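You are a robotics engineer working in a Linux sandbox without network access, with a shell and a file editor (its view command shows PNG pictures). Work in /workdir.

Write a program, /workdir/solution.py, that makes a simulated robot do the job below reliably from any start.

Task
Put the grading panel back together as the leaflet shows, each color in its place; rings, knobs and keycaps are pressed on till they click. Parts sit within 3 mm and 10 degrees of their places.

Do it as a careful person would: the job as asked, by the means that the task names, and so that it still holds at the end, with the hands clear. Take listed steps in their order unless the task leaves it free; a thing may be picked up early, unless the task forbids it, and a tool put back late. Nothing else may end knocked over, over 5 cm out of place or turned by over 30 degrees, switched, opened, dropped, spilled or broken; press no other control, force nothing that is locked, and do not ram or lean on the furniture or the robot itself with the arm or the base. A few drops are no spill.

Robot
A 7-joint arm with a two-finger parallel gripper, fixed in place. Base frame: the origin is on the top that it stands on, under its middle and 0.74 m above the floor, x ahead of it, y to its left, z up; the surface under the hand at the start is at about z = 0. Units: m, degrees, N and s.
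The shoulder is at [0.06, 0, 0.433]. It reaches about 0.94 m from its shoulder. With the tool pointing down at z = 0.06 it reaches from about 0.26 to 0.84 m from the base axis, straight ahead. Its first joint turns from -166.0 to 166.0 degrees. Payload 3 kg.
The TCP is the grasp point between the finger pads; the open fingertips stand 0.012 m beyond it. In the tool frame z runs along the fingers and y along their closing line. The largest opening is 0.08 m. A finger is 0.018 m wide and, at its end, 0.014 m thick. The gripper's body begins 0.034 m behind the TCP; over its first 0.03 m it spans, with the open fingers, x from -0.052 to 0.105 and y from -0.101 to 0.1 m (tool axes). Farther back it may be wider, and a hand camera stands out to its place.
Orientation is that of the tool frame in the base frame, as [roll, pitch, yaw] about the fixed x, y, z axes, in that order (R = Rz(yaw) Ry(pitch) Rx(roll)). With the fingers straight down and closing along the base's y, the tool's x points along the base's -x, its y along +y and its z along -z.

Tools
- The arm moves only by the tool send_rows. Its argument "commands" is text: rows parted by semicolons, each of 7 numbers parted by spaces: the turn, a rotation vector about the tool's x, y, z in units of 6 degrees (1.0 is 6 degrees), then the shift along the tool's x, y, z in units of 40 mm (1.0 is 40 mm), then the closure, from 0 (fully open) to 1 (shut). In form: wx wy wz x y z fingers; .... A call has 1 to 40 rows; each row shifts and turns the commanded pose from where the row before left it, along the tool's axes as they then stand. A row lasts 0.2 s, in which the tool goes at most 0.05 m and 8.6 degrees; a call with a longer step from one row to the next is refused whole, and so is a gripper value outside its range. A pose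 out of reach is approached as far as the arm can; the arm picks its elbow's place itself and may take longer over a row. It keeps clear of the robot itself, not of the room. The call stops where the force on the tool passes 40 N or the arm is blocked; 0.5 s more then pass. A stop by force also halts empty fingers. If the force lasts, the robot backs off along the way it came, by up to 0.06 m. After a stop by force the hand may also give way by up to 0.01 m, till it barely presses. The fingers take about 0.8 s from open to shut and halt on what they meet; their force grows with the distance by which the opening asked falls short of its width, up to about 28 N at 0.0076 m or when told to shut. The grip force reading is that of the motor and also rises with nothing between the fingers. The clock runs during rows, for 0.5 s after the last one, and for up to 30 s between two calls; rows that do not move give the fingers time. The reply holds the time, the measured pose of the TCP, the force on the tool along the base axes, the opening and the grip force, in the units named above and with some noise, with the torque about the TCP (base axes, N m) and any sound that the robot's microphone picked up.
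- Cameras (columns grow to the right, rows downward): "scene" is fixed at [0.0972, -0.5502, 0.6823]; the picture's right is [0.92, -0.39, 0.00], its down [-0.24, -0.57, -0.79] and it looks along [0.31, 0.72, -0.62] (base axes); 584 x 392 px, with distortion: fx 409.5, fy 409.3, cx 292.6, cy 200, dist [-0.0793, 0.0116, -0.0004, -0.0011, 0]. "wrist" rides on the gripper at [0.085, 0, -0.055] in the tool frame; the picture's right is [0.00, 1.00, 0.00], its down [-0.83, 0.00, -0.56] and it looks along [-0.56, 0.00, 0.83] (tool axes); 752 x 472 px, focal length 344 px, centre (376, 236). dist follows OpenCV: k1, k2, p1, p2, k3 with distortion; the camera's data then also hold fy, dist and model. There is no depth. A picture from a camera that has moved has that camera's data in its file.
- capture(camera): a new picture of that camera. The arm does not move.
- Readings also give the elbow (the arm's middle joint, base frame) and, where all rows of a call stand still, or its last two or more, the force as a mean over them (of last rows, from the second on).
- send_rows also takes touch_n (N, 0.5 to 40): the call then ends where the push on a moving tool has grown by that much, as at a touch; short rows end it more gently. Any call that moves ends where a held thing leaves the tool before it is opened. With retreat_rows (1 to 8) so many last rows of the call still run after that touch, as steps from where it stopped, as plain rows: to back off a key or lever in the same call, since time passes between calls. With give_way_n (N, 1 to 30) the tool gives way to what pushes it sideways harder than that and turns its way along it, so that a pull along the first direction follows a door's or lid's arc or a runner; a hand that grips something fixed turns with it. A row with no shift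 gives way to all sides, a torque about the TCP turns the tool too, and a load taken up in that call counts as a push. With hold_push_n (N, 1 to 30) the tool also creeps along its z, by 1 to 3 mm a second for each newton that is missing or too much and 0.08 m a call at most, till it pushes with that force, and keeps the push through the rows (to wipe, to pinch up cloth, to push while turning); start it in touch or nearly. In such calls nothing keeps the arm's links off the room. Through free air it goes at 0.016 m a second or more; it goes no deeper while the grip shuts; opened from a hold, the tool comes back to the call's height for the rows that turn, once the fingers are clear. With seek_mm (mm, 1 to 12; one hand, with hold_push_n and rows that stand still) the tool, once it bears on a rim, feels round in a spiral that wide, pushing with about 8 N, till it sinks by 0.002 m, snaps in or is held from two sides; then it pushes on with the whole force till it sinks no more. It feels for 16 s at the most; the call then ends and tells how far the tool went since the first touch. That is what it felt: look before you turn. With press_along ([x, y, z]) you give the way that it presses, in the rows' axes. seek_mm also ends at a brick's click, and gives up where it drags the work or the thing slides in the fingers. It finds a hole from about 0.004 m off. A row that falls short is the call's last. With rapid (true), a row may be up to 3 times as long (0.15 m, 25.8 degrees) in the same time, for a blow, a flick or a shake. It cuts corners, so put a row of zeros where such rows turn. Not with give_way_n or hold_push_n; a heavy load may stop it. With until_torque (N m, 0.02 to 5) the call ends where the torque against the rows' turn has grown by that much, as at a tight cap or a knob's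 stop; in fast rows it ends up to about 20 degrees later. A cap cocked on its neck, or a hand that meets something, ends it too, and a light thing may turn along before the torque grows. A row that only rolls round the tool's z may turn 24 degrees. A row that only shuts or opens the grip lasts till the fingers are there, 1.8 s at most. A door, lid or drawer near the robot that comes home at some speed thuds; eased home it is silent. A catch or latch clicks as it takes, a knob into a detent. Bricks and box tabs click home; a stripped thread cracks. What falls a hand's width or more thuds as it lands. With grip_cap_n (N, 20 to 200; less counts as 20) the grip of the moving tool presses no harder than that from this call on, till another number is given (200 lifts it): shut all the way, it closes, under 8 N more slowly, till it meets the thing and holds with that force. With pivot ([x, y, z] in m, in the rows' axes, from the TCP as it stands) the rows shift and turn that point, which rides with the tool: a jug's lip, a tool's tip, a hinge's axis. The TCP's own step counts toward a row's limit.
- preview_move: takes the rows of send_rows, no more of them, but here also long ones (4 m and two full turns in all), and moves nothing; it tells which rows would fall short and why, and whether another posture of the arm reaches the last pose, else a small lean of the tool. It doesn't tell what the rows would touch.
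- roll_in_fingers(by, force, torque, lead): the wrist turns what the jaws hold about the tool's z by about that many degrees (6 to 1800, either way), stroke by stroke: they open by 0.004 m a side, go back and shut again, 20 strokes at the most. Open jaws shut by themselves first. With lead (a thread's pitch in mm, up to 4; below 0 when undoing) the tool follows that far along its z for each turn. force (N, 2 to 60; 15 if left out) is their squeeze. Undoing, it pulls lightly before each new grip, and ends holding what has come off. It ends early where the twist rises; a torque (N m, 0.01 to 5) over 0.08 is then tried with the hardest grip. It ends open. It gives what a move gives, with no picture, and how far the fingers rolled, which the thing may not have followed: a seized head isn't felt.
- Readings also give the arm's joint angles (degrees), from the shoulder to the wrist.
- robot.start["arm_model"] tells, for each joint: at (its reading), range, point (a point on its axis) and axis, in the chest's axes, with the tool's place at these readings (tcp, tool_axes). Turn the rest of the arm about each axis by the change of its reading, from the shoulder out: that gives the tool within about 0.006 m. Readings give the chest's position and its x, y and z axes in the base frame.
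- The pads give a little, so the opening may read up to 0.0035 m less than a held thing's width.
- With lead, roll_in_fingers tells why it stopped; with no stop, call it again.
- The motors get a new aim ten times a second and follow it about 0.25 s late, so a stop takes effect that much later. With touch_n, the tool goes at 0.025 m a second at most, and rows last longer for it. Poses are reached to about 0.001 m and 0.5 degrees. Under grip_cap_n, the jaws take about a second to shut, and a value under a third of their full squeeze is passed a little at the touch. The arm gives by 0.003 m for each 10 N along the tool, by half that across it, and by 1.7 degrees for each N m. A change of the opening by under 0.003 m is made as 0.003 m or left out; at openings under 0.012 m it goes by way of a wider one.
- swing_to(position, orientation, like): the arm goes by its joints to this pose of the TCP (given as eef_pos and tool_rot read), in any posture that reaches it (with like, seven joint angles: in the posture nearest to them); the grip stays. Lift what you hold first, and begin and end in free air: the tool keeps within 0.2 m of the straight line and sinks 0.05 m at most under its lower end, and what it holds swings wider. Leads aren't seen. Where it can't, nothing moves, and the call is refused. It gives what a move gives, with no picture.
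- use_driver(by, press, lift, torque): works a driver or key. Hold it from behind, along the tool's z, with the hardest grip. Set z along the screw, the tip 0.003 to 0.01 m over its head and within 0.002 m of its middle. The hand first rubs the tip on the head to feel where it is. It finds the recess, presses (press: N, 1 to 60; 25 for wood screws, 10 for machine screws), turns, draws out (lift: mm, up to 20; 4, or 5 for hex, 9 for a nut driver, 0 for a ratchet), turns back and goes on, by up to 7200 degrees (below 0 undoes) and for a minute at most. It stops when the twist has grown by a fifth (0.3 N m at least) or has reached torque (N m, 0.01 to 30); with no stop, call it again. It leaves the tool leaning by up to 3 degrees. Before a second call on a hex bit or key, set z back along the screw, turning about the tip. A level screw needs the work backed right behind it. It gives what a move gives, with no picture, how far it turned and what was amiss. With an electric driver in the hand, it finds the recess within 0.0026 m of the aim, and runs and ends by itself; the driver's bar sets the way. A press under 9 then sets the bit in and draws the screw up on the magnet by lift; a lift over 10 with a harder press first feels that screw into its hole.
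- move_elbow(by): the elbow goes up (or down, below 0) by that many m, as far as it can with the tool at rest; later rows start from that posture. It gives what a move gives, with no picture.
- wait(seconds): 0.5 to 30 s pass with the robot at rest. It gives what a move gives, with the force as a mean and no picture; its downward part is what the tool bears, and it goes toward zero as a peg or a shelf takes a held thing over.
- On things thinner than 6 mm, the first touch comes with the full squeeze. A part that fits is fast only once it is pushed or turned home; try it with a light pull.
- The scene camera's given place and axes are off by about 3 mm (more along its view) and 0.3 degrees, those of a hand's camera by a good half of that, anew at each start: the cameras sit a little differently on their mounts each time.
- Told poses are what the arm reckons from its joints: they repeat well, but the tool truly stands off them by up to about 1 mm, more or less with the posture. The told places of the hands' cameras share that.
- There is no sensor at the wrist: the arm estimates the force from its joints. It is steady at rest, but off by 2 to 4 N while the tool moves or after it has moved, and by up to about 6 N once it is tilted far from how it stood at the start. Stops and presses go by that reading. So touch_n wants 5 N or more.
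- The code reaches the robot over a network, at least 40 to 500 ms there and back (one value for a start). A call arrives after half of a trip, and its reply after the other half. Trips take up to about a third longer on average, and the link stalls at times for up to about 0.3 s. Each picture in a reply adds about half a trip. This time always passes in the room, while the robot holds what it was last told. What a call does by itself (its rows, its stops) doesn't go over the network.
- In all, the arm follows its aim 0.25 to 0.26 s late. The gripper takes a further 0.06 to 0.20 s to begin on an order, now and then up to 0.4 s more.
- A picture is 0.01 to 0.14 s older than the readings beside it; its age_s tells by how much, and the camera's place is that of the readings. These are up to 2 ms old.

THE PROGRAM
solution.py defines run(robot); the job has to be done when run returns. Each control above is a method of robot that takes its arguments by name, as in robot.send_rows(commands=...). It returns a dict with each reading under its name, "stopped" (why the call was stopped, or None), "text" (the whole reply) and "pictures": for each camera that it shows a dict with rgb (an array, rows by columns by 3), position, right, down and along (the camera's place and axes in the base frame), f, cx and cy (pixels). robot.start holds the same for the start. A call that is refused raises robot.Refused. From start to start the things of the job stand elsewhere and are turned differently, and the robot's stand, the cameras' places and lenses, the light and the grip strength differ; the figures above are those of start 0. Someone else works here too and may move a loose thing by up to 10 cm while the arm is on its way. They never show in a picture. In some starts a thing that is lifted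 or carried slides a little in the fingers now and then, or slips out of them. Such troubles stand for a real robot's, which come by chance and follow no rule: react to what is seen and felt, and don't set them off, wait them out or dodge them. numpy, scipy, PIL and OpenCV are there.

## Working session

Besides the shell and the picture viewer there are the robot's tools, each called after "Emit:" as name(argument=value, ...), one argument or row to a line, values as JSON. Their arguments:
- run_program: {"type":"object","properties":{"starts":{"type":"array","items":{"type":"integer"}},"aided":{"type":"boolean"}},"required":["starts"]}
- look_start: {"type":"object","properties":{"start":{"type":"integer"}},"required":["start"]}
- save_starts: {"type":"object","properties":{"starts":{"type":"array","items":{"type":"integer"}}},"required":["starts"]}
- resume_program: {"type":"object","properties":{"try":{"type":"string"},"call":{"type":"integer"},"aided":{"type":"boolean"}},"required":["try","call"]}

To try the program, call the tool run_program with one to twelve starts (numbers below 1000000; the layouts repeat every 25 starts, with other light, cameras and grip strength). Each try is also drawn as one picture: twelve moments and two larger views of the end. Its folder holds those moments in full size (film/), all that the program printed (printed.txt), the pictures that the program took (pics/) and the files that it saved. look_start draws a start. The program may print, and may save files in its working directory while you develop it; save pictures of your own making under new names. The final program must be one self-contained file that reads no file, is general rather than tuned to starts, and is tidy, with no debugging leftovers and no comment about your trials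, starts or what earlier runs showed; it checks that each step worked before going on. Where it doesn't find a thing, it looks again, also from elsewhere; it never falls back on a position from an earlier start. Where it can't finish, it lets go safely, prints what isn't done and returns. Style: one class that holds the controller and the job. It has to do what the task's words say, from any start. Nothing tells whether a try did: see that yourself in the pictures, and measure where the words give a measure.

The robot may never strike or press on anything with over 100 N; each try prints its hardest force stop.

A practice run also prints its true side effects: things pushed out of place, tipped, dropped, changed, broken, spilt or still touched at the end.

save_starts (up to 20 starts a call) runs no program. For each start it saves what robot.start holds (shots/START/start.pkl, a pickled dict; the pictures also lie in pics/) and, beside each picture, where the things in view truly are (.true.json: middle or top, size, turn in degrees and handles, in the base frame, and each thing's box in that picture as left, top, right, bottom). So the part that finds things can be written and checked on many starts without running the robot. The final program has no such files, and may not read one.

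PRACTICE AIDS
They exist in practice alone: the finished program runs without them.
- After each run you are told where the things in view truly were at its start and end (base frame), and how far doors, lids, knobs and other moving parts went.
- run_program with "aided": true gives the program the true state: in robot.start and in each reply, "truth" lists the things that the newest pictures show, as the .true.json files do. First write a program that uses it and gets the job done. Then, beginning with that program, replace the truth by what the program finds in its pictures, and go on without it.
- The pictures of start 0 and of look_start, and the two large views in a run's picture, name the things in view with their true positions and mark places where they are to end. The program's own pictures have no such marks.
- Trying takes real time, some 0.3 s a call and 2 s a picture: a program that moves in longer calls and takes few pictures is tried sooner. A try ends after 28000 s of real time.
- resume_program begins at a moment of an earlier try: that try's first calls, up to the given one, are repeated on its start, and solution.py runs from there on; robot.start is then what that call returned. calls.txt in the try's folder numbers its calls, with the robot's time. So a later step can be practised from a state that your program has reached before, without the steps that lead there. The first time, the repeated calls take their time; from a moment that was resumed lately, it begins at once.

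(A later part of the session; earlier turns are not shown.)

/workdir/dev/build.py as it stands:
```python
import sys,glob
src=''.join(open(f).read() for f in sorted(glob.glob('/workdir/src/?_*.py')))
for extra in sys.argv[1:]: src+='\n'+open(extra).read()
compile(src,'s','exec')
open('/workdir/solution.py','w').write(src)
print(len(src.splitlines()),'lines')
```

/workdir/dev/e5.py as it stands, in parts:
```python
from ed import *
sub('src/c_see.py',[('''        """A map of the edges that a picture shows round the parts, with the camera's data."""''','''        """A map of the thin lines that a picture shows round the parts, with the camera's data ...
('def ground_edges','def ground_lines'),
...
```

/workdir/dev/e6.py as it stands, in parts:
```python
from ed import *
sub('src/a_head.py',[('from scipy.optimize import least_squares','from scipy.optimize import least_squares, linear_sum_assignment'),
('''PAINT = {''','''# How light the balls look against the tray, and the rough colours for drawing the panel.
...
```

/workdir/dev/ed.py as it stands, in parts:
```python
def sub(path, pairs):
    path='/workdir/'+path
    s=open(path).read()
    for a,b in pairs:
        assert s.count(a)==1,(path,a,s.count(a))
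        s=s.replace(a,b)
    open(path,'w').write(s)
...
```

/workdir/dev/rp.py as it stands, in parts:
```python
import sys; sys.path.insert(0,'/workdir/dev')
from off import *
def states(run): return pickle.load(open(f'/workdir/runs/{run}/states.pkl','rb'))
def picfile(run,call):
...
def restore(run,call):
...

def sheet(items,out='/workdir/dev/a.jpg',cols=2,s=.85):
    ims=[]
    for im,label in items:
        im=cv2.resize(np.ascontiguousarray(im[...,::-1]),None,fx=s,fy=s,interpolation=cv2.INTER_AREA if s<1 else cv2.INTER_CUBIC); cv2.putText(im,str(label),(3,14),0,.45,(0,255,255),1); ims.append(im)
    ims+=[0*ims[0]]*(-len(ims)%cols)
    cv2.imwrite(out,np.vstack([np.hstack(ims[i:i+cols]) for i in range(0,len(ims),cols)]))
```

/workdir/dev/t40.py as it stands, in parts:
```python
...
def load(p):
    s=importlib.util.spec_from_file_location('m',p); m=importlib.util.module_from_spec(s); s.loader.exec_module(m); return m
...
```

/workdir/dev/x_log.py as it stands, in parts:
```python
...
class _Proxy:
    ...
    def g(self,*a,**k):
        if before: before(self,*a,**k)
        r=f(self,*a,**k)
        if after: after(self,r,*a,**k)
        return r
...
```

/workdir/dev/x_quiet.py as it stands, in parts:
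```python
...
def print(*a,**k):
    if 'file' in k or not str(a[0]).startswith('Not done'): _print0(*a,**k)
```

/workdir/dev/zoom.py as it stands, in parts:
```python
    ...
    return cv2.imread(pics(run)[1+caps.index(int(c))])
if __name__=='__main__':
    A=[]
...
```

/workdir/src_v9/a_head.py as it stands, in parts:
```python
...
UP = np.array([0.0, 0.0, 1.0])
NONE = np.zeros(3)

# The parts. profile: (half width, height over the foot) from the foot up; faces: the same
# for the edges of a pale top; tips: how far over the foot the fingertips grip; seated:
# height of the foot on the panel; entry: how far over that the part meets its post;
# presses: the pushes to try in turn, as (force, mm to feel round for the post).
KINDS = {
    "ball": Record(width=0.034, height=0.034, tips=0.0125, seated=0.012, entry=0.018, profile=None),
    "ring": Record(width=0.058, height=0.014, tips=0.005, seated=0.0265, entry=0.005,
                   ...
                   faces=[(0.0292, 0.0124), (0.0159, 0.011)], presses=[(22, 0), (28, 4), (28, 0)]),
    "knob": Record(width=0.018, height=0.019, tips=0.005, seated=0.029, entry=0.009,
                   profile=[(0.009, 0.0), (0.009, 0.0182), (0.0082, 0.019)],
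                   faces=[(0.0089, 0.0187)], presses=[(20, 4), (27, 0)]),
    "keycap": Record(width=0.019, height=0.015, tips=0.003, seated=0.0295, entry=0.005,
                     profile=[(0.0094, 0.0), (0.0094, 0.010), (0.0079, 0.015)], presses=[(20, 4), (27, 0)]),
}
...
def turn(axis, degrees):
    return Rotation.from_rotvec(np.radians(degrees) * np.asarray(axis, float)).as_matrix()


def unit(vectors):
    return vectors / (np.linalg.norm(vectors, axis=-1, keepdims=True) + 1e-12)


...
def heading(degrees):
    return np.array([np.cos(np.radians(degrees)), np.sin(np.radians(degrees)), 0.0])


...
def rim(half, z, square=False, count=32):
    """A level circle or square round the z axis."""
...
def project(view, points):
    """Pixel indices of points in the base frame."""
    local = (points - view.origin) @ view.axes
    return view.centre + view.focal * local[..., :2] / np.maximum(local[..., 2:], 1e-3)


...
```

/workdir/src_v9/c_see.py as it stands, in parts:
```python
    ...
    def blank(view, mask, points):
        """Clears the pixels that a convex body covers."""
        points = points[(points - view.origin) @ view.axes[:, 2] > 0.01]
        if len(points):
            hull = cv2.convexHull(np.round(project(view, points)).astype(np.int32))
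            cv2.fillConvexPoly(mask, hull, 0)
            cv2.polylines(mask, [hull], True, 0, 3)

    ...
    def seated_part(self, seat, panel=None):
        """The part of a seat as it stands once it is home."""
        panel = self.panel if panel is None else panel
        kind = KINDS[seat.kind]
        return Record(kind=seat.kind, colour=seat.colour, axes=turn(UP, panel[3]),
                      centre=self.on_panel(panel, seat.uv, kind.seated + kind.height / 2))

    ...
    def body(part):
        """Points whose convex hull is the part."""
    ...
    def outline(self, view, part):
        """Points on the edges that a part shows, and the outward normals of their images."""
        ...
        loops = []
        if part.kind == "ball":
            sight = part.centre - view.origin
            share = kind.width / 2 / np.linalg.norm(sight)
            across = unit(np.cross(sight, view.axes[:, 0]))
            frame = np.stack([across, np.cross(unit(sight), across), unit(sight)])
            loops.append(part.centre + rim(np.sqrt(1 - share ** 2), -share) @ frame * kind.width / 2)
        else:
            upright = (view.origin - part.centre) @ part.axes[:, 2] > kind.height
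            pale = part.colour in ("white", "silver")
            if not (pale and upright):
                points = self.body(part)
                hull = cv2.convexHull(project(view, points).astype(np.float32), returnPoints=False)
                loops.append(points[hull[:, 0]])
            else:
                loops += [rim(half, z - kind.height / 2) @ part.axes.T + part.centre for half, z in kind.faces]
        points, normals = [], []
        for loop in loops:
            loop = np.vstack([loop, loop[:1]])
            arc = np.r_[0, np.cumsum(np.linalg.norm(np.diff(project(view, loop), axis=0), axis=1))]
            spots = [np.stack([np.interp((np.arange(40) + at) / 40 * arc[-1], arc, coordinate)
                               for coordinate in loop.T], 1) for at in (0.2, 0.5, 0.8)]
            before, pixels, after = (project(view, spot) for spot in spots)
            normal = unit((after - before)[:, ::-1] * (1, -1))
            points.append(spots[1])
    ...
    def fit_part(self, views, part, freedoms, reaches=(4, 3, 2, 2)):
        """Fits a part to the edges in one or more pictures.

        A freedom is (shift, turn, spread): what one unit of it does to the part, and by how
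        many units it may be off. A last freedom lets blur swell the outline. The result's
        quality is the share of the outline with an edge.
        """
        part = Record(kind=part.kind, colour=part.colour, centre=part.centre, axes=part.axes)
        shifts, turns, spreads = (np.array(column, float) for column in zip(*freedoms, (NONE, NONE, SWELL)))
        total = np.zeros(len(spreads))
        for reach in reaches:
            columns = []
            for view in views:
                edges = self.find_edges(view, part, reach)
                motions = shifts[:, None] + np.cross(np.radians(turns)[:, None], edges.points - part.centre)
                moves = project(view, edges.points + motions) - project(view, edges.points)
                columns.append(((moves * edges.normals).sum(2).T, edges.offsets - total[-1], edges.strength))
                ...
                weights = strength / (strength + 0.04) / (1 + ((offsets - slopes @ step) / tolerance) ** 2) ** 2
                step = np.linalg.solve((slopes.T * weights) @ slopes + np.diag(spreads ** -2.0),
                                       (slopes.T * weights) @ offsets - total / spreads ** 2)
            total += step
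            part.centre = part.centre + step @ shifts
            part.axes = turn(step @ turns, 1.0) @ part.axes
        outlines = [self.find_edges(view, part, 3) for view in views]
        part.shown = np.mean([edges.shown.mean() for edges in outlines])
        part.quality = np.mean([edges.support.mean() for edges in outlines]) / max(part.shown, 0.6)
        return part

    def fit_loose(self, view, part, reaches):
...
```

Emit:
run_program(
  starts=[518,522,504,512,507,516],
  aided=true,
)

```text
start 518: the program ran to its end; ended at 766 s after 511 calls; force stops 1, the hardest at 40 N; side effects: none; picture: runs/056_start518/film.png
truly, at the start (base frame, m): grading panel middle [0.363, -0.003, 0.019], turned -128.0 degrees; black trackball middle [0.555, 0.138, 0.022], turned 45.0 degrees; grey trackball middle [0.615, 0.078, 0.022], turned 45.0 degrees; white trackball middle [0.495, 0.198, 0.022], turned 45.0 degrees; trackball ring middle [0.626, 0.208, 0.011], turned 45.0 degrees; trackball ring middle [0.686, 0.148, 0.011], turned 45.0 degrees; red knob middle [0.227, -0.185, 0.014], turned 44.0 degrees; green knob middle [0.126, -0.282, 0.014], turned 44.0 degrees; blue knob middle [0.211, -0.27, 0.014], turned 44.0 degrees; white knob middle [0.107, -0.161, 0.014], turned 44.0 degrees; white knob middle [0.142, -0.197, 0.014], turned 44.0 degrees; white knob middle [0.296, -0.258, 0.014], turned 44.0 degrees; yellow keycap middle [0.057, -0.21, 0.012], turned -145.0 degrees; yellow keycap middle [0.261, -0.221, 0.012], turned -136.0 degrees; teal keycap middle [0.192, -0.149, 0.012], turned -127.0 degrees; teal keycap middle [0.245, -0.306, 0.012], turned -145.0 degrees
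truly, at the end (base frame, m): grading panel middle [0.362, -0.002, 0.019], turned -128.0 degrees; black trackball middle [0.382, 0.098, 0.029], turned 57.0 degrees; grey trackball middle [0.326, 0.026, 0.029], turned 32.0 degrees; white trackball middle [0.269, -0.046, 0.029], turned 2.0 degrees; trackball ring middle [0.383, 0.098, 0.033], turned 91.0 degrees; trackball ring middle [0.326, 0.026, 0.033], turned 45.0 degrees; trackball ring middle [0.269, -0.046, 0.033], turned 30.0 degrees; red knob middle [0.406, -0.016, 0.035], turned 135.0 degrees; green knob middle [0.476, 0.031, 0.035], turned 138.0 degrees; blue knob middle [0.366, -0.084, 0.035], turned 100.0 degrees; white knob middle [0.22, -0.306, 0.014], turned 156.0 degrees; white knob middle [0.201, -0.265, 0.014], turned 48.0 degrees; white knob middle [0.344, -0.135, 0.038], turned 58.0 degrees; yellow keycap middle [0.105, -0.26, 0.012], turned -144.0 degrees; yellow keycap middle [0.43, 0.05, 0.037], turned -38.0 degrees; teal keycap middle [0.416, 0.035, 0.037], turned -39.0 degrees
calls 511 pics 121 real 656 s

start 522: the program ran to its end; ended at 710 s after 500 calls; force stops 0; side effects: none; picture: runs/056_start522/film.png
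truly, at the start (base frame, m): grading panel middle [0.279, 0.401, 0.019], turned -88.0 degrees; black trackball middle [0.295, 0.64, 0.022], turned 90.0 degrees; grey trackball middle [0.38, 0.64, 0.022], turned 90.0 degrees; white trackball middle [0.21, 0.64, 0.022], turned 90.0 degrees; trackball ring middle [0.09, 0.678, 0.007], turned 24.0 degrees; trackball ring middle [0.295, 0.74, 0.011], turned 90.0 degrees; trackball ring middle [0.38, 0.74, 0.011], turned 90.0 degrees; red knob middle [0.29, 0.179, 0.014], turned 86.0 degrees; green knob middle [0.282, 0.039, 0.014], turned 86.0 degrees; blue knob middle [0.336, 0.106, 0.014], turned 86.0 degrees; white knob middle [0.186, 0.115, 0.014], turned 86.0 degrees; white knob middle [0.236, 0.112, 0.014], turned 86.0 degrees; white knob middle [0.39, 0.172, 0.014], turned 86.0 degrees; yellow keycap middle [0.182, 0.045, 0.012], turned -103.0 degrees; yellow keycap middle [0.34, 0.176, 0.012], turned -94.0 degrees; teal keycap middle [0.24, 0.182, 0.012], turned -85.0 degrees
truly, at the end (base frame, m): grading panel middle [0.278, 0.401, 0.019], turned -88.0 degrees; black trackball middle [0.229, 0.491, 0.029], turned 90.0 degrees; grey trackball middle [0.231, 0.399, 0.029], turned 90.0 degrees; white trackball middle [0.235, 0.308, 0.029], turned 73.0 degrees; trackball ring middle [0.229, 0.491, 0.033], turned 6.0 degrees; trackball ring middle [0.232, 0.399, 0.033], turned -29.0 degrees; trackball ring middle [0.235, 0.307, 0.033], turned -59.0 degrees; red knob middle [0.331, 0.404, 0.035], turned 6.0 degrees; green knob middle [0.361, 0.46, 0.035], turned 152.0 degrees; blue knob middle [0.345, 0.316, 0.036], turned 116.0 degrees; white knob middle [0.289, 0.182, 0.014], turned 86.0 degrees; white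 knob middle [0.324, 0.206, 0.014], turned 97.0 degrees; white knob middle [0.348, 0.334, 0.038], turned 102.0 degrees; yellow keycap middle [0.331, 0.035, 0.012], turned -173.0 degrees; yellow keycap middle [0.295, 0.517, 0.037], turned 2.0 degrees; teal keycap middle [0.271, 0.419, 0.036], turned 13.0 degrees
calls 500 pics 118 real 614 s

start 504: the program ran to its end; ended at 825 s after 550 calls; force stops 0; side effects: none; picture: runs/056_start504/film.png
truly, at the start (base frame, m): grading panel middle [0.443, -0.303, 0.019], turned -73.0 degrees; black trackball middle [0.69, -0.295, 0.022], turned 0.0 degrees; grey trackball middle [0.69, -0.38, 0.022], turned 0.0 degrees; white trackball middle [0.69, -0.21, 0.022], turned 0.0 degrees; trackball ring middle [0.784, -0.081, 0.007], turned 107.0 degrees; trackball ring middle [0.79, -0.295, 0.011], turned 0.0 degrees; trackball ring middle [0.79, -0.38, 0.011], turned 0.0 degrees; red knob middle [0.234, -0.286, 0.014], turned 3.0 degrees; green knob middle [0.094, -0.293, 0.014], turned 3.0 degrees; blue knob middle [0.166, -0.339, 0.014], turned 3.0 degrees; white knob middle [0.159, -0.189, 0.014], turned 3.0 degrees; white knob middle [0.161, -0.239, 0.014], turned 3.0 degrees; white knob middle [0.239, -0.386, 0.014], turned 3.0 degrees; yellow keycap middle [0.089, -0.193, 0.012], turned 174.0 degrees; yellow keycap middle [0.236, -0.336, 0.012], turned -177.0 degrees; teal keycap middle [0.231, -0.236, 0.012], turned -168.0 degrees
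truly, at the end (base frame, m): grading panel middle [0.443, -0.303, 0.019], turned -73.0 degrees; black trackball middle [0.373, -0.228, 0.029], turned 3.0 degrees; grey trackball middle [0.399, -0.316, 0.029], turned -12.0 degrees; white trackball middle [0.425, -0.403, 0.029], turned -25.0 degrees; trackball ring middle [0.372, -0.228, 0.033], turned 5.0 degrees; trackball ring middle [0.399, -0.316, 0.033], turned -165.0 degrees; trackball ring middle [0.426, -0.404, 0.033], turned 180.0 degrees; red knob middle [0.336, -0.319, 0.009], turned -148.0 degrees; green knob middle [0.481, -0.227, 0.035], turned -141.0 degrees; blue knob middle [0.501, -0.261, 0.038], turned 48.0 degrees; white knob middle [0.579, -0.354, 0.009], turned -115.0 degrees; white knob middle [0.198, -0.283, 0.014], turned 1.0 degrees; white knob middle [0.528, -0.349, 0.038], turned 33.0 degrees; yellow keycap middle [0.408, -0.181, 0.034], turned 18.0 degrees; yellow keycap middle [0.328, -0.283, 0.008], turned -166.0 degrees; teal keycap middle [0.178, -0.287, 0.012], turned -160.0 degrees
calls 550 pics 139 real 673 s

start 512: the program ran to its end; ended at 815 s after 543 calls; force stops 0; side effects: none; picture: runs/056_start512/film.png
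truly, at the start (base frame, m): grading panel middle [0.356, -0.011, 0.019], turned 149.0 degrees; black trackball middle [0.551, 0.122, 0.022], turned 45.0 degrees; grey trackball middle [0.611, 0.062, 0.022], turned 45.0 degrees; white trackball middle [0.49, 0.181, 0.022], turned 45.0 degrees; trackball ring middle [0.469, 0.325, 0.007], turned 48.0 degrees; trackball ring middle [0.621, 0.193, 0.011], turned 45.0 degrees; trackball ring middle [0.682, 0.133, 0.011], turned 45.0 degrees; red knob middle [0.242, -0.183, 0.014], turned 41.0 degrees; green knob middle [0.137, -0.275, 0.014], turned 41.0 degrees; blue knob middle [0.222, -0.267, 0.014], turned 41.0 degrees; white knob middle [0.124, -0.154, 0.014], turned 41.0 degrees; white knob middle [0.156, -0.191, 0.014], turned 41.0 degrees; white knob middle [0.308, -0.258, 0.014], turned 41.0 degrees; yellow keycap middle [0.071, -0.2, 0.012], turned -148.0 degrees; yellow keycap middle [0.275, -0.221, 0.012], turned -139.0 degrees; teal keycap middle [0.209, -0.145, 0.012], turned -130.0 degrees
truly, at the end (base frame, m): grading panel middle [0.356, -0.01, 0.019], turned 149.0 degrees; black trackball middle [0.459, -0.019, 0.029], turned 29.0 degrees; grey trackball middle [0.381, 0.03, 0.029], turned 46.0 degrees; white trackball middle [0.302, 0.077, 0.029], turned 30.0 degrees; trackball ring middle [0.459, -0.019, 0.033], turned 4.0 degrees; trackball ring middle [0.38, 0.029, 0.033], turned 45.0 degrees; trackball ring middle [0.302, 0.077, 0.033], turned 60.0 degrees; red knob middle [0.419, -0.128, 0.038], turned 86.0 degrees; green knob middle [0.365, -0.098, 0.035], turned 173.0 degrees; blue knob middle [0.152, -0.246, 0.013], turned 92.0 degrees; white knob middle [0.359, -0.004, 0.036],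 turned -170.0 degrees; white knob middle [0.203, -0.249, 0.014], turned 41.0 degrees; white knob middle [0.317, 0.016, 0.035], turned 144.0 degrees; yellow keycap middle [0.426, -0.077, 0.038], turned -120.0 degrees; yellow keycap middle [0.444, -0.088, 0.037], turned -121.0 degrees; teal keycap middle [0.209, -0.145, 0.012], turned -130.0 degrees
calls 543 pics 126 real 667 s

start 507: the program ran to its end; ended at 795 s after 555 calls; force stops 0; side effects: none; picture: runs/056_start507/film.png
truly, at the start (base frame, m): grading panel middle [0.509, 0.072, 0.019], turned -42.0 degrees; black trackball middle [0.688, 0.277, 0.022], turned 50.0 degrees; grey trackball middle [0.753, 0.222, 0.022], turned 50.0 degrees; white trackball middle [0.624, 0.332, 0.022], turned 50.0 degrees; trackball ring middle [0.654, 0.5, 0.007], turned 101.0 degrees; trackball ring middle [0.753, 0.353, 0.011], turned 50.0 degrees; trackball ring middle [0.818, 0.298, 0.011], turned 50.0 degrees; red knob middle [0.373, -0.045, 0.014], turned 48.0 degrees; green knob middle [0.28, -0.149, 0.014], turned 48.0 degrees; blue knob middle [0.364, -0.13, 0.014], turned 48.0 degrees; white knob middle [0.252, -0.031, 0.014], turned 48.0 degrees; white knob middle [0.29, -0.064, 0.014], turned 48.0 degrees; white knob middle [0.448, -0.112, 0.014], turned 48.0 degrees; yellow keycap middle [0.411, -0.078, 0.012], turned -132.0 degrees; teal keycap middle [0.336, -0.012, 0.012], turned -123.0 degrees; teal keycap middle [0.401, -0.164, 0.012], turned -141.0 degrees
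truly, at the end (base frame, m): grading panel middle [0.509, 0.073, 0.019], turned -42.0 degrees; black trackball middle [0.41, 0.1, 0.029], turned 35.0 degrees; grey trackball middle [0.479, 0.039, 0.029], turned 33.0 degrees; white trackball middle [0.547, -0.023, 0.029], turned 33.0 degrees; trackball ring middle [0.41, 0.1, 0.033], turned -31.0 degrees; trackball ring middle [0.479, 0.038, 0.033], turned -102.0 degrees; trackball ring middle [0.547, -0.023, 0.033], turned -133.0 degrees; red knob middle [0.469, 0.2, 0.038], turned 93.0 degrees; green knob middle [0.448, 0.071, 0.036], turned 57.0 degrees; blue knob middle [0.537, 0.139, 0.038], turned 93.0 degrees; white knob middle [0.362, -0.049, 0.014], turned 48.0 degrees; white knob middle [0.472, -0.007, 0.036], turned 62.0 degrees; white knob middle [0.684, 0.127, 0.009], turned 8.0 degrees; yellow keycap middle [0.364, 0.217, 0.01], turned -41.0 degrees; teal keycap middle [0.404, 0.023, 0.01], turned -4.0 degrees; teal keycap middle [0.462, 0.102, 0.034], turned -172.0 degrees
calls 555 pics 137 real 672 s

start 516: the program ran to its end; ended at 888 s after 512 calls; force stops 0; side effects: none; picture: runs/056_start516/film.png
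truly, at the start (base frame, m): grading panel middle [0.468, 0.16, 0.019], turned -35.0 degrees; black trackball middle [0.681, 0.283, 0.022], turned 42.0 degrees; grey trackball middle [0.738, 0.22, 0.022], turned 42.0 degrees; white trackball middle [0.624, 0.346, 0.022], turned 42.0 degrees; trackball ring middle [0.698, 0.413, 0.011], turned 42.0 degrees; trackball ring middle [0.755, 0.35, 0.011], turned 42.0 degrees; trackball ring middle [0.812, 0.287, 0.011], turned 42.0 degrees; red knob middle [0.395, -0.034, 0.014], turned 43.0 degrees; green knob middle [0.292, -0.129, 0.014], turned 43.0 degrees; blue knob middle [0.377, -0.118, 0.014], turned 43.0 degrees; white knob middle [0.275, -0.008, 0.014], turned 43.0 degrees; white knob middle [0.309, -0.045, 0.014], turned 43.0 degrees; white knob middle [0.463, -0.107, 0.014], turned 43.0 degrees; yellow keycap middle [0.429, -0.071, 0.012], turned -137.0 degrees; teal keycap middle [0.361, 0.003, 0.012], turned -128.0 degrees; teal keycap middle [0.411, -0.155, 0.012], turned -146.0 degrees
truly, at the end (base frame, m): grading panel middle [0.468, 0.16, 0.019], turned -35.0 degrees; black trackball middle [0.366, 0.175, 0.029], turned 42.0 degrees; grey trackball middle [0.441, 0.122, 0.029], turned 42.0 degrees; white trackball middle [0.517, 0.069, 0.029], turned 27.0 degrees; trackball ring middle [0.366, 0.175, 0.033], turned 74.0 degrees; trackball ring middle [0.441, 0.122, 0.033], turned -76.0 degrees; trackball ring middle [0.517, 0.07, 0.033], turned -108.0 degrees; red knob middle [0.404, 0.106, 0.036], turned 63.0 degrees; green knob middle [0.358, -0.139, 0.014], turned 53.0 degrees; blue knob middle [0.465, 0.159, 0.036], turned 71.0 degrees; white knob middle [0.432, 0.038, 0.01], turned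 47.0 degrees; white knob middle [0.476, 0.076, 0.036], turned 62.0 degrees; white knob middle [0.526, 0.202, 0.038], turned 93.0 degrees; yellow keycap middle [0.373, 0.217, 0.034], turned -75.0 degrees; yellow keycap middle [0.412, 0.225, 0.037], turned -125.0 degrees; teal keycap middle [0.361, 0.003, 0.012], turned -128.0 degrees
calls 512 pics 127 real 669 s
```

```bash
cd /workdir; python3 dev/build.py; cat > dev/sets.py <<'EOF'
import sys; sys.path.insert(0,'/workdir/dev')
from rp import *
import __main__
def allsets(pat='056_*'):
    out=[]
    for d in sorted(glob.glob('/workdir/runs/'+pat)):
        if os.path.exists(d+'/sets.pkl'):
            for S in pickle.load(open(d+'/sets.pkl','rb')):
                S['run']=os.path.basename(d); out.append(S)
    return out
def crop(view,c,r=.03,n=150,im=None):
    q=project(view,c); k=r*view.focal/np.linalg.norm(c-view.origin)
    M=np.array([[n/2/k,0,n/2-q[0]*n/2/k],[0,n/2/k,n/2-q[1]*n/2/k]])
    return cv2.warpAffine(view.rgb if im is None else im,M,(n,n),flags=cv2.INTER_CUBIC),M
if __name__=='__main__':
    A=[]
    sets=[S for S in allsets() if S['truth']]
    print(len(allsets()),len(sets))
    for i,S in enumerate(sets):
        t=S['truth']; print(i,S['run'][9:],t['name'],t['centre'],t['yaw'],t['tilt'],len(S['near']),'dist %.0f'%(1e3*np.linalg.norm(S['last'][:2]-t['centre'][:2])))
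        if t['tilt']<5 and not (t['centre'][2]>.02): continue
        row=[]
        for c in S['high'][:1]+S['near']:
            J,v,s=restore(S['run'],c); im,_=crop(v,np.array(t['centre']),n=130); row.append(im)
        row+=[0*row[0]]*(5-len(row)); cv2.putText(row[0],'%d t%d'%(i,t['tilt']),(2,14),0,.5,(255,255,0),1); A.append(np.hstack(row))
    A+=[0*A[0]]*(-len(A)%3)
    cv2.imwrite('/workdir/dev/a.jpg',np.vstack([np.hstack(A[i:i+3]) for i in range(0,len(A),3)])[...,::-1])
EOF
python3 dev/sets.py
```

```text
1444 lines
43 38
0 504 green knob [0.481, -0.227, 0.035] -141.0 88 4 dist 12
1 504 red knob [0.336, -0.319, 0.009] -148.0 88 4 dist 142
2 504 yellow keycap [0.328, -0.283, 0.008] -166.0 0 4 dist 71
3 504 white knob [0.198, -0.283, 0.014] 1.0 0 4 dist 108
4 504 yellow keycap [0.408, -0.181, 0.034] 18.0 0 4 dist 22
5 504 white knob [0.579, -0.354, 0.009] -115.0 88 4 dist 53
6 507 white knob [0.684, 0.127, 0.009] 8.0 88 4 dist 90
7 507 teal keycap [0.462, 0.102, 0.034] -172.0 180 4 dist 34
8 507 green knob [0.448, 0.071, 0.036] 57.0 0 4 dist 80
9 507 white knob [0.472, -0.007, 0.036] 62.0 0 4 dist 90
10 507 yellow keycap [0.364, 0.217, 0.01] -41.0 90 4 dist 90
11 507 white knob [0.362, -0.049, 0.014] 48.0 0 4 dist 66
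12 507 teal keycap [0.404, 0.023, 0.01] -4.0 90 4 dist 40
13 512 white knob [0.317, 0.016, 0.035] 144.0 88 4 dist 40
14 512 blue knob [0.152, -0.246, 0.013] 92.0 88 4 dist 210
15 512 green knob [0.365, -0.098, 0.035] 173.0 88 4 dist 15
16 512 yellow keycap [0.426, -0.077, 0.038] -120.0 33 4 dist 11
17 512 white knob [0.203, -0.249, 0.014] 41.0 0 4 dist 23
18 512 white knob [0.359, -0.004, 0.036] -170.0 180 4 dist 85
19 516 teal keycap [0.418, -0.049, 0.012] -118.0 0 4 dist 111
20 516 blue knob [0.465, 0.159, 0.036] 71.0 0 4 dist 75
21 516 white knob [0.476, 0.076, 0.036] 62.0 0 4 dist 101
22 516 teal keycap [0.452, 0.046, 0.008] -42.0 180 4 dist 98
23 516 white knob [0.432, 0.038, 0.01] 47.0 0 4 dist 100
24 516 red knob [0.404, 0.106, 0.036] 63.0 0 4 dist 97
25 516 yellow keycap [0.373, 0.217, 0.034] -75.0 0 4 dist 39
26 518 blue knob [0.366, -0.083, 0.035] 100.0 88 4 dist 86
27 518 red knob [0.406, -0.016, 0.035] 135.0 90 4 dist 108
28 518 white knob [0.208, -0.261, 0.014] 47.0 0 4 dist 94
29 518 teal keycap [0.416, 0.035, 0.037] -39.0 72 4 dist 45
30 518 white knob [0.201, -0.265, 0.014] 48.0 0 4 dist 176
31 518 green knob [0.476, 0.031, 0.035] 138.0 90 4 dist 28
32 522 green knob [0.361, 0.46, 0.035] 152.0 88 4 dist 21
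33 522 red knob [0.331, 0.404, 0.035] 6.0 90 4 dist 113
34 522 white knob [0.324, 0.206, 0.014] 97.0 0 4 dist 68
35 522 white knob [0.289, 0.182, 0.014] 86.0 0 4 dist 22
36 522 teal keycap [0.271, 0.419, 0.036] 13.0 90 4 dist 30
37 522 blue knob [0.345, 0.316, 0.036] 116.0 0 4 dist 108
```

View /workdir/dev/a.jpg

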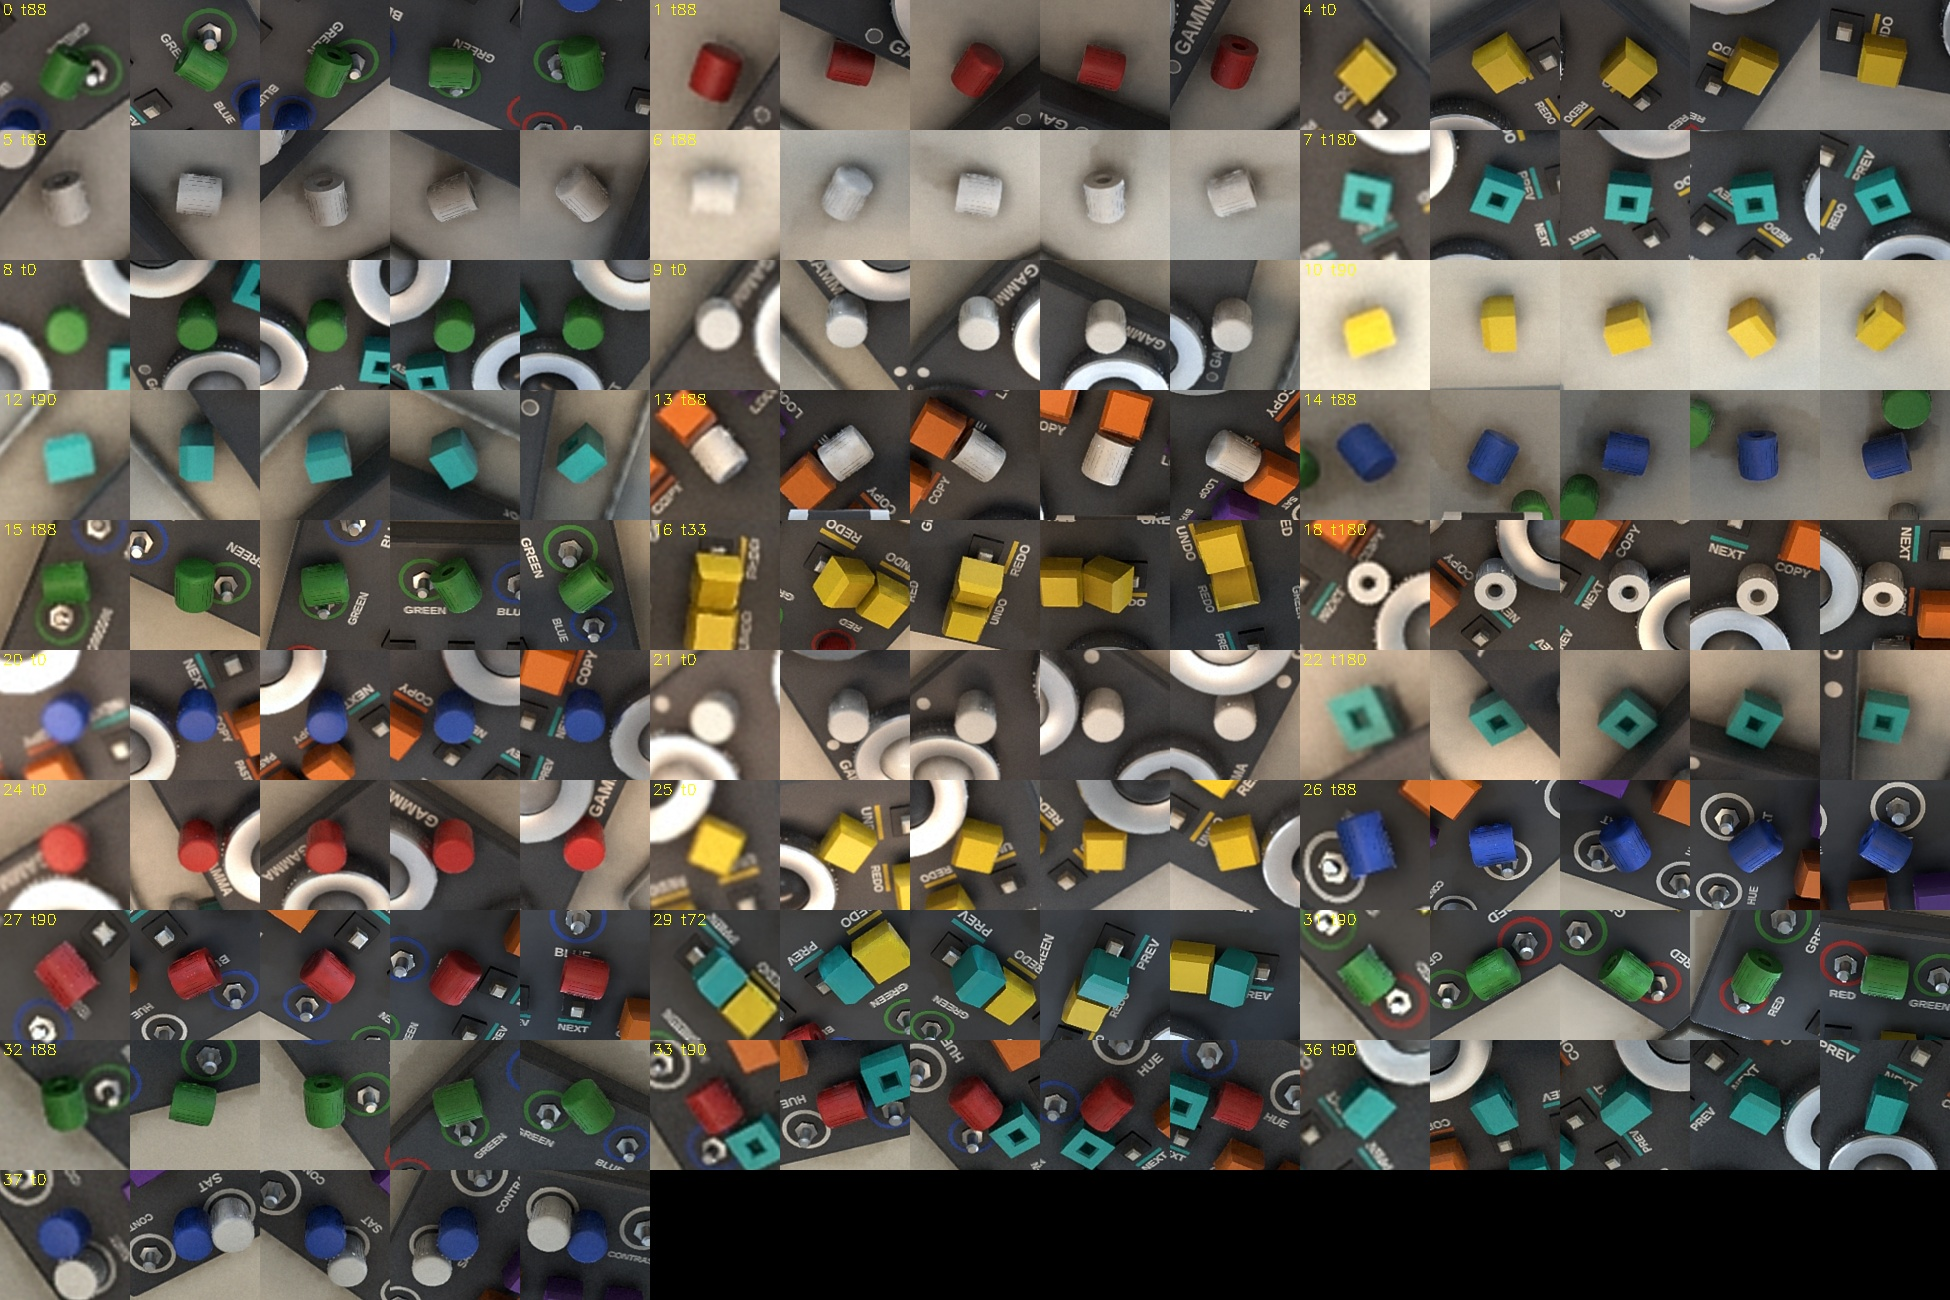

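```bash
cd /workdir/dev; python3 - <<'EOF'
from ed import *
sub('src/a_head.py',[
("""# The parts. profile: (half width, height over the foot) from the foot up; faces: the same
# for the edges of a pale top; tips: how far over the foot the fingertips grip; seated:
# height of the foot on the panel; entry: how far over that the part meets its post;
# presses: the pushes to try in turn, as (force, mm to feel round for the post).
""","""# The parts. profile: (half width, height over the foot) from the foot up; faces: the same
# for the edges of a pale top; socket: half width of the hole in the foot; tips: how far over
# the foot the fingertips grip; seated: height of the foot on the panel; entry: how far over
# that the part meets its post; presses: the pushes to try in turn, as (force, mm to feel
# round for the post).
"""),
("""    "knob": Record(width=0.018, height=0.019, tips=0.005, seated=0.029, entry=0.009,
""","""    "knob": Record(width=0.018, height=0.019, tips=0.005, seated=0.029, entry=0.009, socket=0.0035,
"""),
("""    "keycap": Record(width=0.019, height=0.015, tips=0.003, seated=0.0295, entry=0.005,
""","""    "keycap": Record(width=0.019, height=0.015, tips=0.003, seated=0.0295, entry=0.005, socket=0.0035,
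"""),
])
sub('src/c_see.py',[
("""            upright = (view.origin - part.centre) @ part.axes[:, 2] > kind.height
            pale = part.colour in ("white", "silver")
            if not (pale and upright):
                points = self.body(part)
                hull = cv2.convexHull(project(view, points).astype(np.float32), returnPoints=False)
                loops.append(points[hull[:, 0]])
            else:
                loops += [rim(half, z - kind.height / 2) @ part.axes.T + part.centre for half, z in kind.faces]
""","""            eye = (view.origin - part.centre) @ part.axes
            tumbled = part.kind != "ring" and getattr(part, "stray", False)
            pale_top = part.colour in ("white", "silver") and eye[2] > kind.height and not tumbled
            circles = kind.faces if pale_top else [(kind.socket, 0.0)] if tumbled and unit(eye)[2] < -0.35 else []
            loops += [rim(half, z - kind.height / 2, part.kind == "keycap") @ part.axes.T + part.centre
                      for half, z in circles]
            if not pale_top:
                points = self.body(part)
                hull = cv2.convexHull(project(view, points).astype(np.float32), returnPoints=False)
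                loops.append(points[hull[:, 0]])
"""),
("""        part = Record(kind=part.kind, colour=part.colour, centre=part.centre, axes=part.axes)
        shifts""","""        part = Record(kind=part.kind, colour=part.colour, centre=part.centre, axes=part.axes,
                      stray=getattr(part, "stray", False))
        shifts"""),
("""        part.quality = np.mean([edges.support.mean() for edges in outlines]) / max(part.shown, 0.6)
""","""        part.quality = np.mean([edges.support.mean() for edges in outlines]) / max(part.shown, 0.6)
        part.evidence = sum((edges.support - 0.5 * edges.shown).sum() for edges in outlines)
"""),
])
EOF
cat > s1.py <<'EOF'
from sets import *
FREE=[(0.001*a,NONE,10) for a in np.eye(3)]+[(NONE,a,30) for a in np.eye(3)]
FACES=[np.eye(3),turn((1,0,0),180)]+[turn(heading(b),90) for b in (0,90,180,270)]
def without(J,view,parts):
    v=Record(**{**vars(view),'free':view.free.copy()})
    for p in parts: J.blank(v,v.free,J.body(p))
    return v
def fit_pose(J,views,part):
    def best(starts,centre,reaches):
        return sorted((J.fit_part(views,Record(kind=part.kind,colour=part.colour,centre=centre,axes=a,stray=True),FREE,reaches) for a in starts),key=lambda f:-f.evidence)
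    starts=[turn(UP,y)@turn((0,1,0),t) for y in range(0,180,30) for t in (0,45,90,135)]
    f=best(starts,part.centre,(12,8,5,3,2))[0]
    return best([f.axes@a for a in FACES],f.centre,(6,4,3,2,2))
def tilt(f): return np.degrees(np.arccos(np.clip(f.axes[2,2],-1,1)))
if __name__=='__main__':
  rng=np.random.default_rng(0); A=[]
  for i,S in enumerate([S for S in allsets() if S['truth']]):
    t=S['truth']; V=[]
    for c in S['near']:
        J,v,s=restore(S['run'],c); V.append(without(J,v,[J.seated_part(x) for x in J.seats if x.done]))
    c=np.array(t['centre']); t0=time.time()
    F=fit_pose(J,V,Record(kind=S['kind'],colour=S['colour'],centre=c+rng.normal(0,.001,3)*(1,1,2)))
    f=F[0]; alt=[g for g in F if g.axes[:,2]@f.axes[:,2]<.7]
    print(i,t['name'],'true',t['tilt'],'fit %.0f'%tilt(f),'off',np.round((f.centre-c)*1e3),'q %.2f ev %.0f alt %.0f (t%.0f)'%(f.quality,f.evidence,alt[0].evidence,tilt(alt[0])),'%.1fs'%(time.time()-t0),'' if abs(tilt(f)-t['tilt'])<12 else '  <<<<<<')
    if t['tilt']>5:
        row=[]
        for v in V:
            im,M=crop(v,c,r=.02,n=160)
            for q in project(v,J.outline(v,f)[0]): cv2.circle(im,tuple(np.round(M@np.r_[q,1]).astype(int)),0,(255,0,255),-1)
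            row.append(im)
        cv2.putText(row[0],'%d'%i,(2,14),0,.5,(255,255,0),1); A.append(np.hstack(row))
  A+=[0*A[0]]*(-len(A)%3)
  cv2.imwrite('/workdir/dev/a.jpg',np.vstack([np.hstack(A[i:i+3]) for i in range(0,len(A),3)])[...,::-1])
EOF
python3 s1.py
```

```text
0 green knob true 88 fit 89 off [ 3. -1.  0.] q 0.79 ev 53 alt 34 (t93) 0.4s 
1 red knob true 88 fit 90 off [ 2. -0.  0.] q 0.73 ev 43 alt 30 (t90) 0.4s 
2 yellow keycap true 0 fit 0 off [ 3. -0. -0.] q 0.75 ev 39 alt -4 (t84) 0.4s 
3 white knob true 0 fit 1 off [ 2. -1. -0.] q 0.76 ev 42 alt -11 (t88) 0.4s 
4 yellow keycap true 0 fit 0 off [ 3. -0. -0.] q 0.86 ev 58 alt -3 (t101) 0.4s 
5 white knob true 88 fit 88 off [ 2. -0.  0.] q 0.76 ev 43 alt 30 (t91) 0.4s 
6 white knob true 88 fit 90 off [ 0.  1. -1.] q 0.67 ev 35 alt 18 (t92) 0.4s 
7 teal keycap true 180 fit 179 off [ 0.  1. -1.] q 0.70 ev 65 alt 30 (t4) 0.4s 
8 green knob true 0 fit 0 off [ 1.  1. -1.] q 0.90 ev 53 alt -7 (t180) 0.4s 
9 white knob true 0 fit 1 off [ 0.  2. -2.] q 0.88 ev 56 alt -5 (t179) 0.4s 
10 yellow keycap true 90 fit 90 off [ 1.  1. -1.] q 0.82 ev 58 alt -5 (t92) 0.4s 
11 white knob true 0 fit 1 off [ 0.  1. -2.] q 0.78 ev 44 alt -10 (t86) 0.4s 
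12 teal keycap true 90 fit 90 off [ 0.  1. -1.] q 0.82 ev 60 alt 8 (t94) 0.4s 
13 white knob true 88 fit 88 off [-0.  1.  0.] q 0.85 ev 50 alt 35 (t93) 0.3s 
14 blue knob true 88 fit 89 off [-0.  1.  0.] q 0.76 ev 41 alt 38 (t92) 0.4s 
15 green knob true 88 fit 90 off [-1.  0.  0.] q 0.78 ev 62 alt 46 (t93) 0.4s 
16 yellow keycap true 33 fit 33 off [-0.  1. -0.] q 0.76 ev 30 alt 6 (t55) 0.4s 
17 white knob true 0 fit 0 off [-0.  1. -1.] q 0.77 ev 44 alt -8 (t92) 0.4s 
18 white knob true 180 fit 0 off [-0.  1.  1.] q 0.92 ev 51 alt 49 (t179) 0.4s   <<<<<<
19 teal keycap true 0 fit 1 off [ 1.  1. -0.] q 0.73 ev 38 alt 1 (t103) 0.4s 
20 blue knob true 0 fit 0 off [0. 1. 0.] q 0.87 ev 53 alt -10 (t180) 0.4s 
21 white knob true 0 fit 1 off [ 1.  0. -0.] q 0.75 ev 32 alt -3 (t92) 0.4s 
22 teal keycap true 180 fit 179 off [ 1.  1. -0.] q 0.66 ev 51 alt 33 (t3) 0.4s 
23 white knob true 0 fit 1 off [ 0.  0. -1.] q 0.74 ev 38 alt -12 (t92) 0.4s 
24 red knob true 0 fit 2 off [ 1.  0. -0.] q 0.87 ev 48 alt -5 (t178) 0.4s 
25 yellow keycap true 0 fit 1 off [ 0.  1. -0.] q 0.77 ev 37 alt -2 (t86) 0.4s 
26 blue knob true 88 fit 88 off [-1.  0.  0.] q 0.79 ev 46 alt 19 (t89) 0.4s 
27 red knob true 90 fit 90 off [-0.  1.  0.] q 0.82 ev 52 alt 34 (t98) 0.4s 
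28 white knob true 0 fit 1 off [-0.  1. -0.] q 0.74 ev 38 alt -7 (t90) 0.4s 
29 teal keycap true 72 fit 73 off [-1.  0.  1.] q 0.80 ev 38 alt -7 (t6) 0.4s 
30 white knob true 0 fit 1 off [-0.  1. -1.] q 0.77 ev 43 alt -3 (t94) 0.4s 
31 green knob true 90 fit 92 off [-1.  0.  0.] q 0.75 ev 40 alt 34 (t92) 0.4s 
32 green knob true 88 fit 88 off [-0. -1. -1.] q 0.80 ev 53 alt 33 (t91) 0.4s 
33 red knob true 90 fit 89 off [-0. -1. -1.] q 0.86 ev 57 alt 37 (t98) 0.4s 
34 white knob true 0 fit 2 off [-1. -1. -1.] q 0.80 ev 48 alt -10 (t85) 0.4s 
35 white knob true 0 fit 0 off [-0. -1. -1.] q 0.83 ev 52 alt -8 (t89) 0.4s 
36 teal keycap true 90 fit 90 off [ 0. -1. -1.] q 0.90 ev 56 alt 10 (t94) 0.4s 
37 blue knob true 0 fit 1 off [-1. -1. -1.] q 0.92 ev 52 alt 2 (t179) 0.4s 
```

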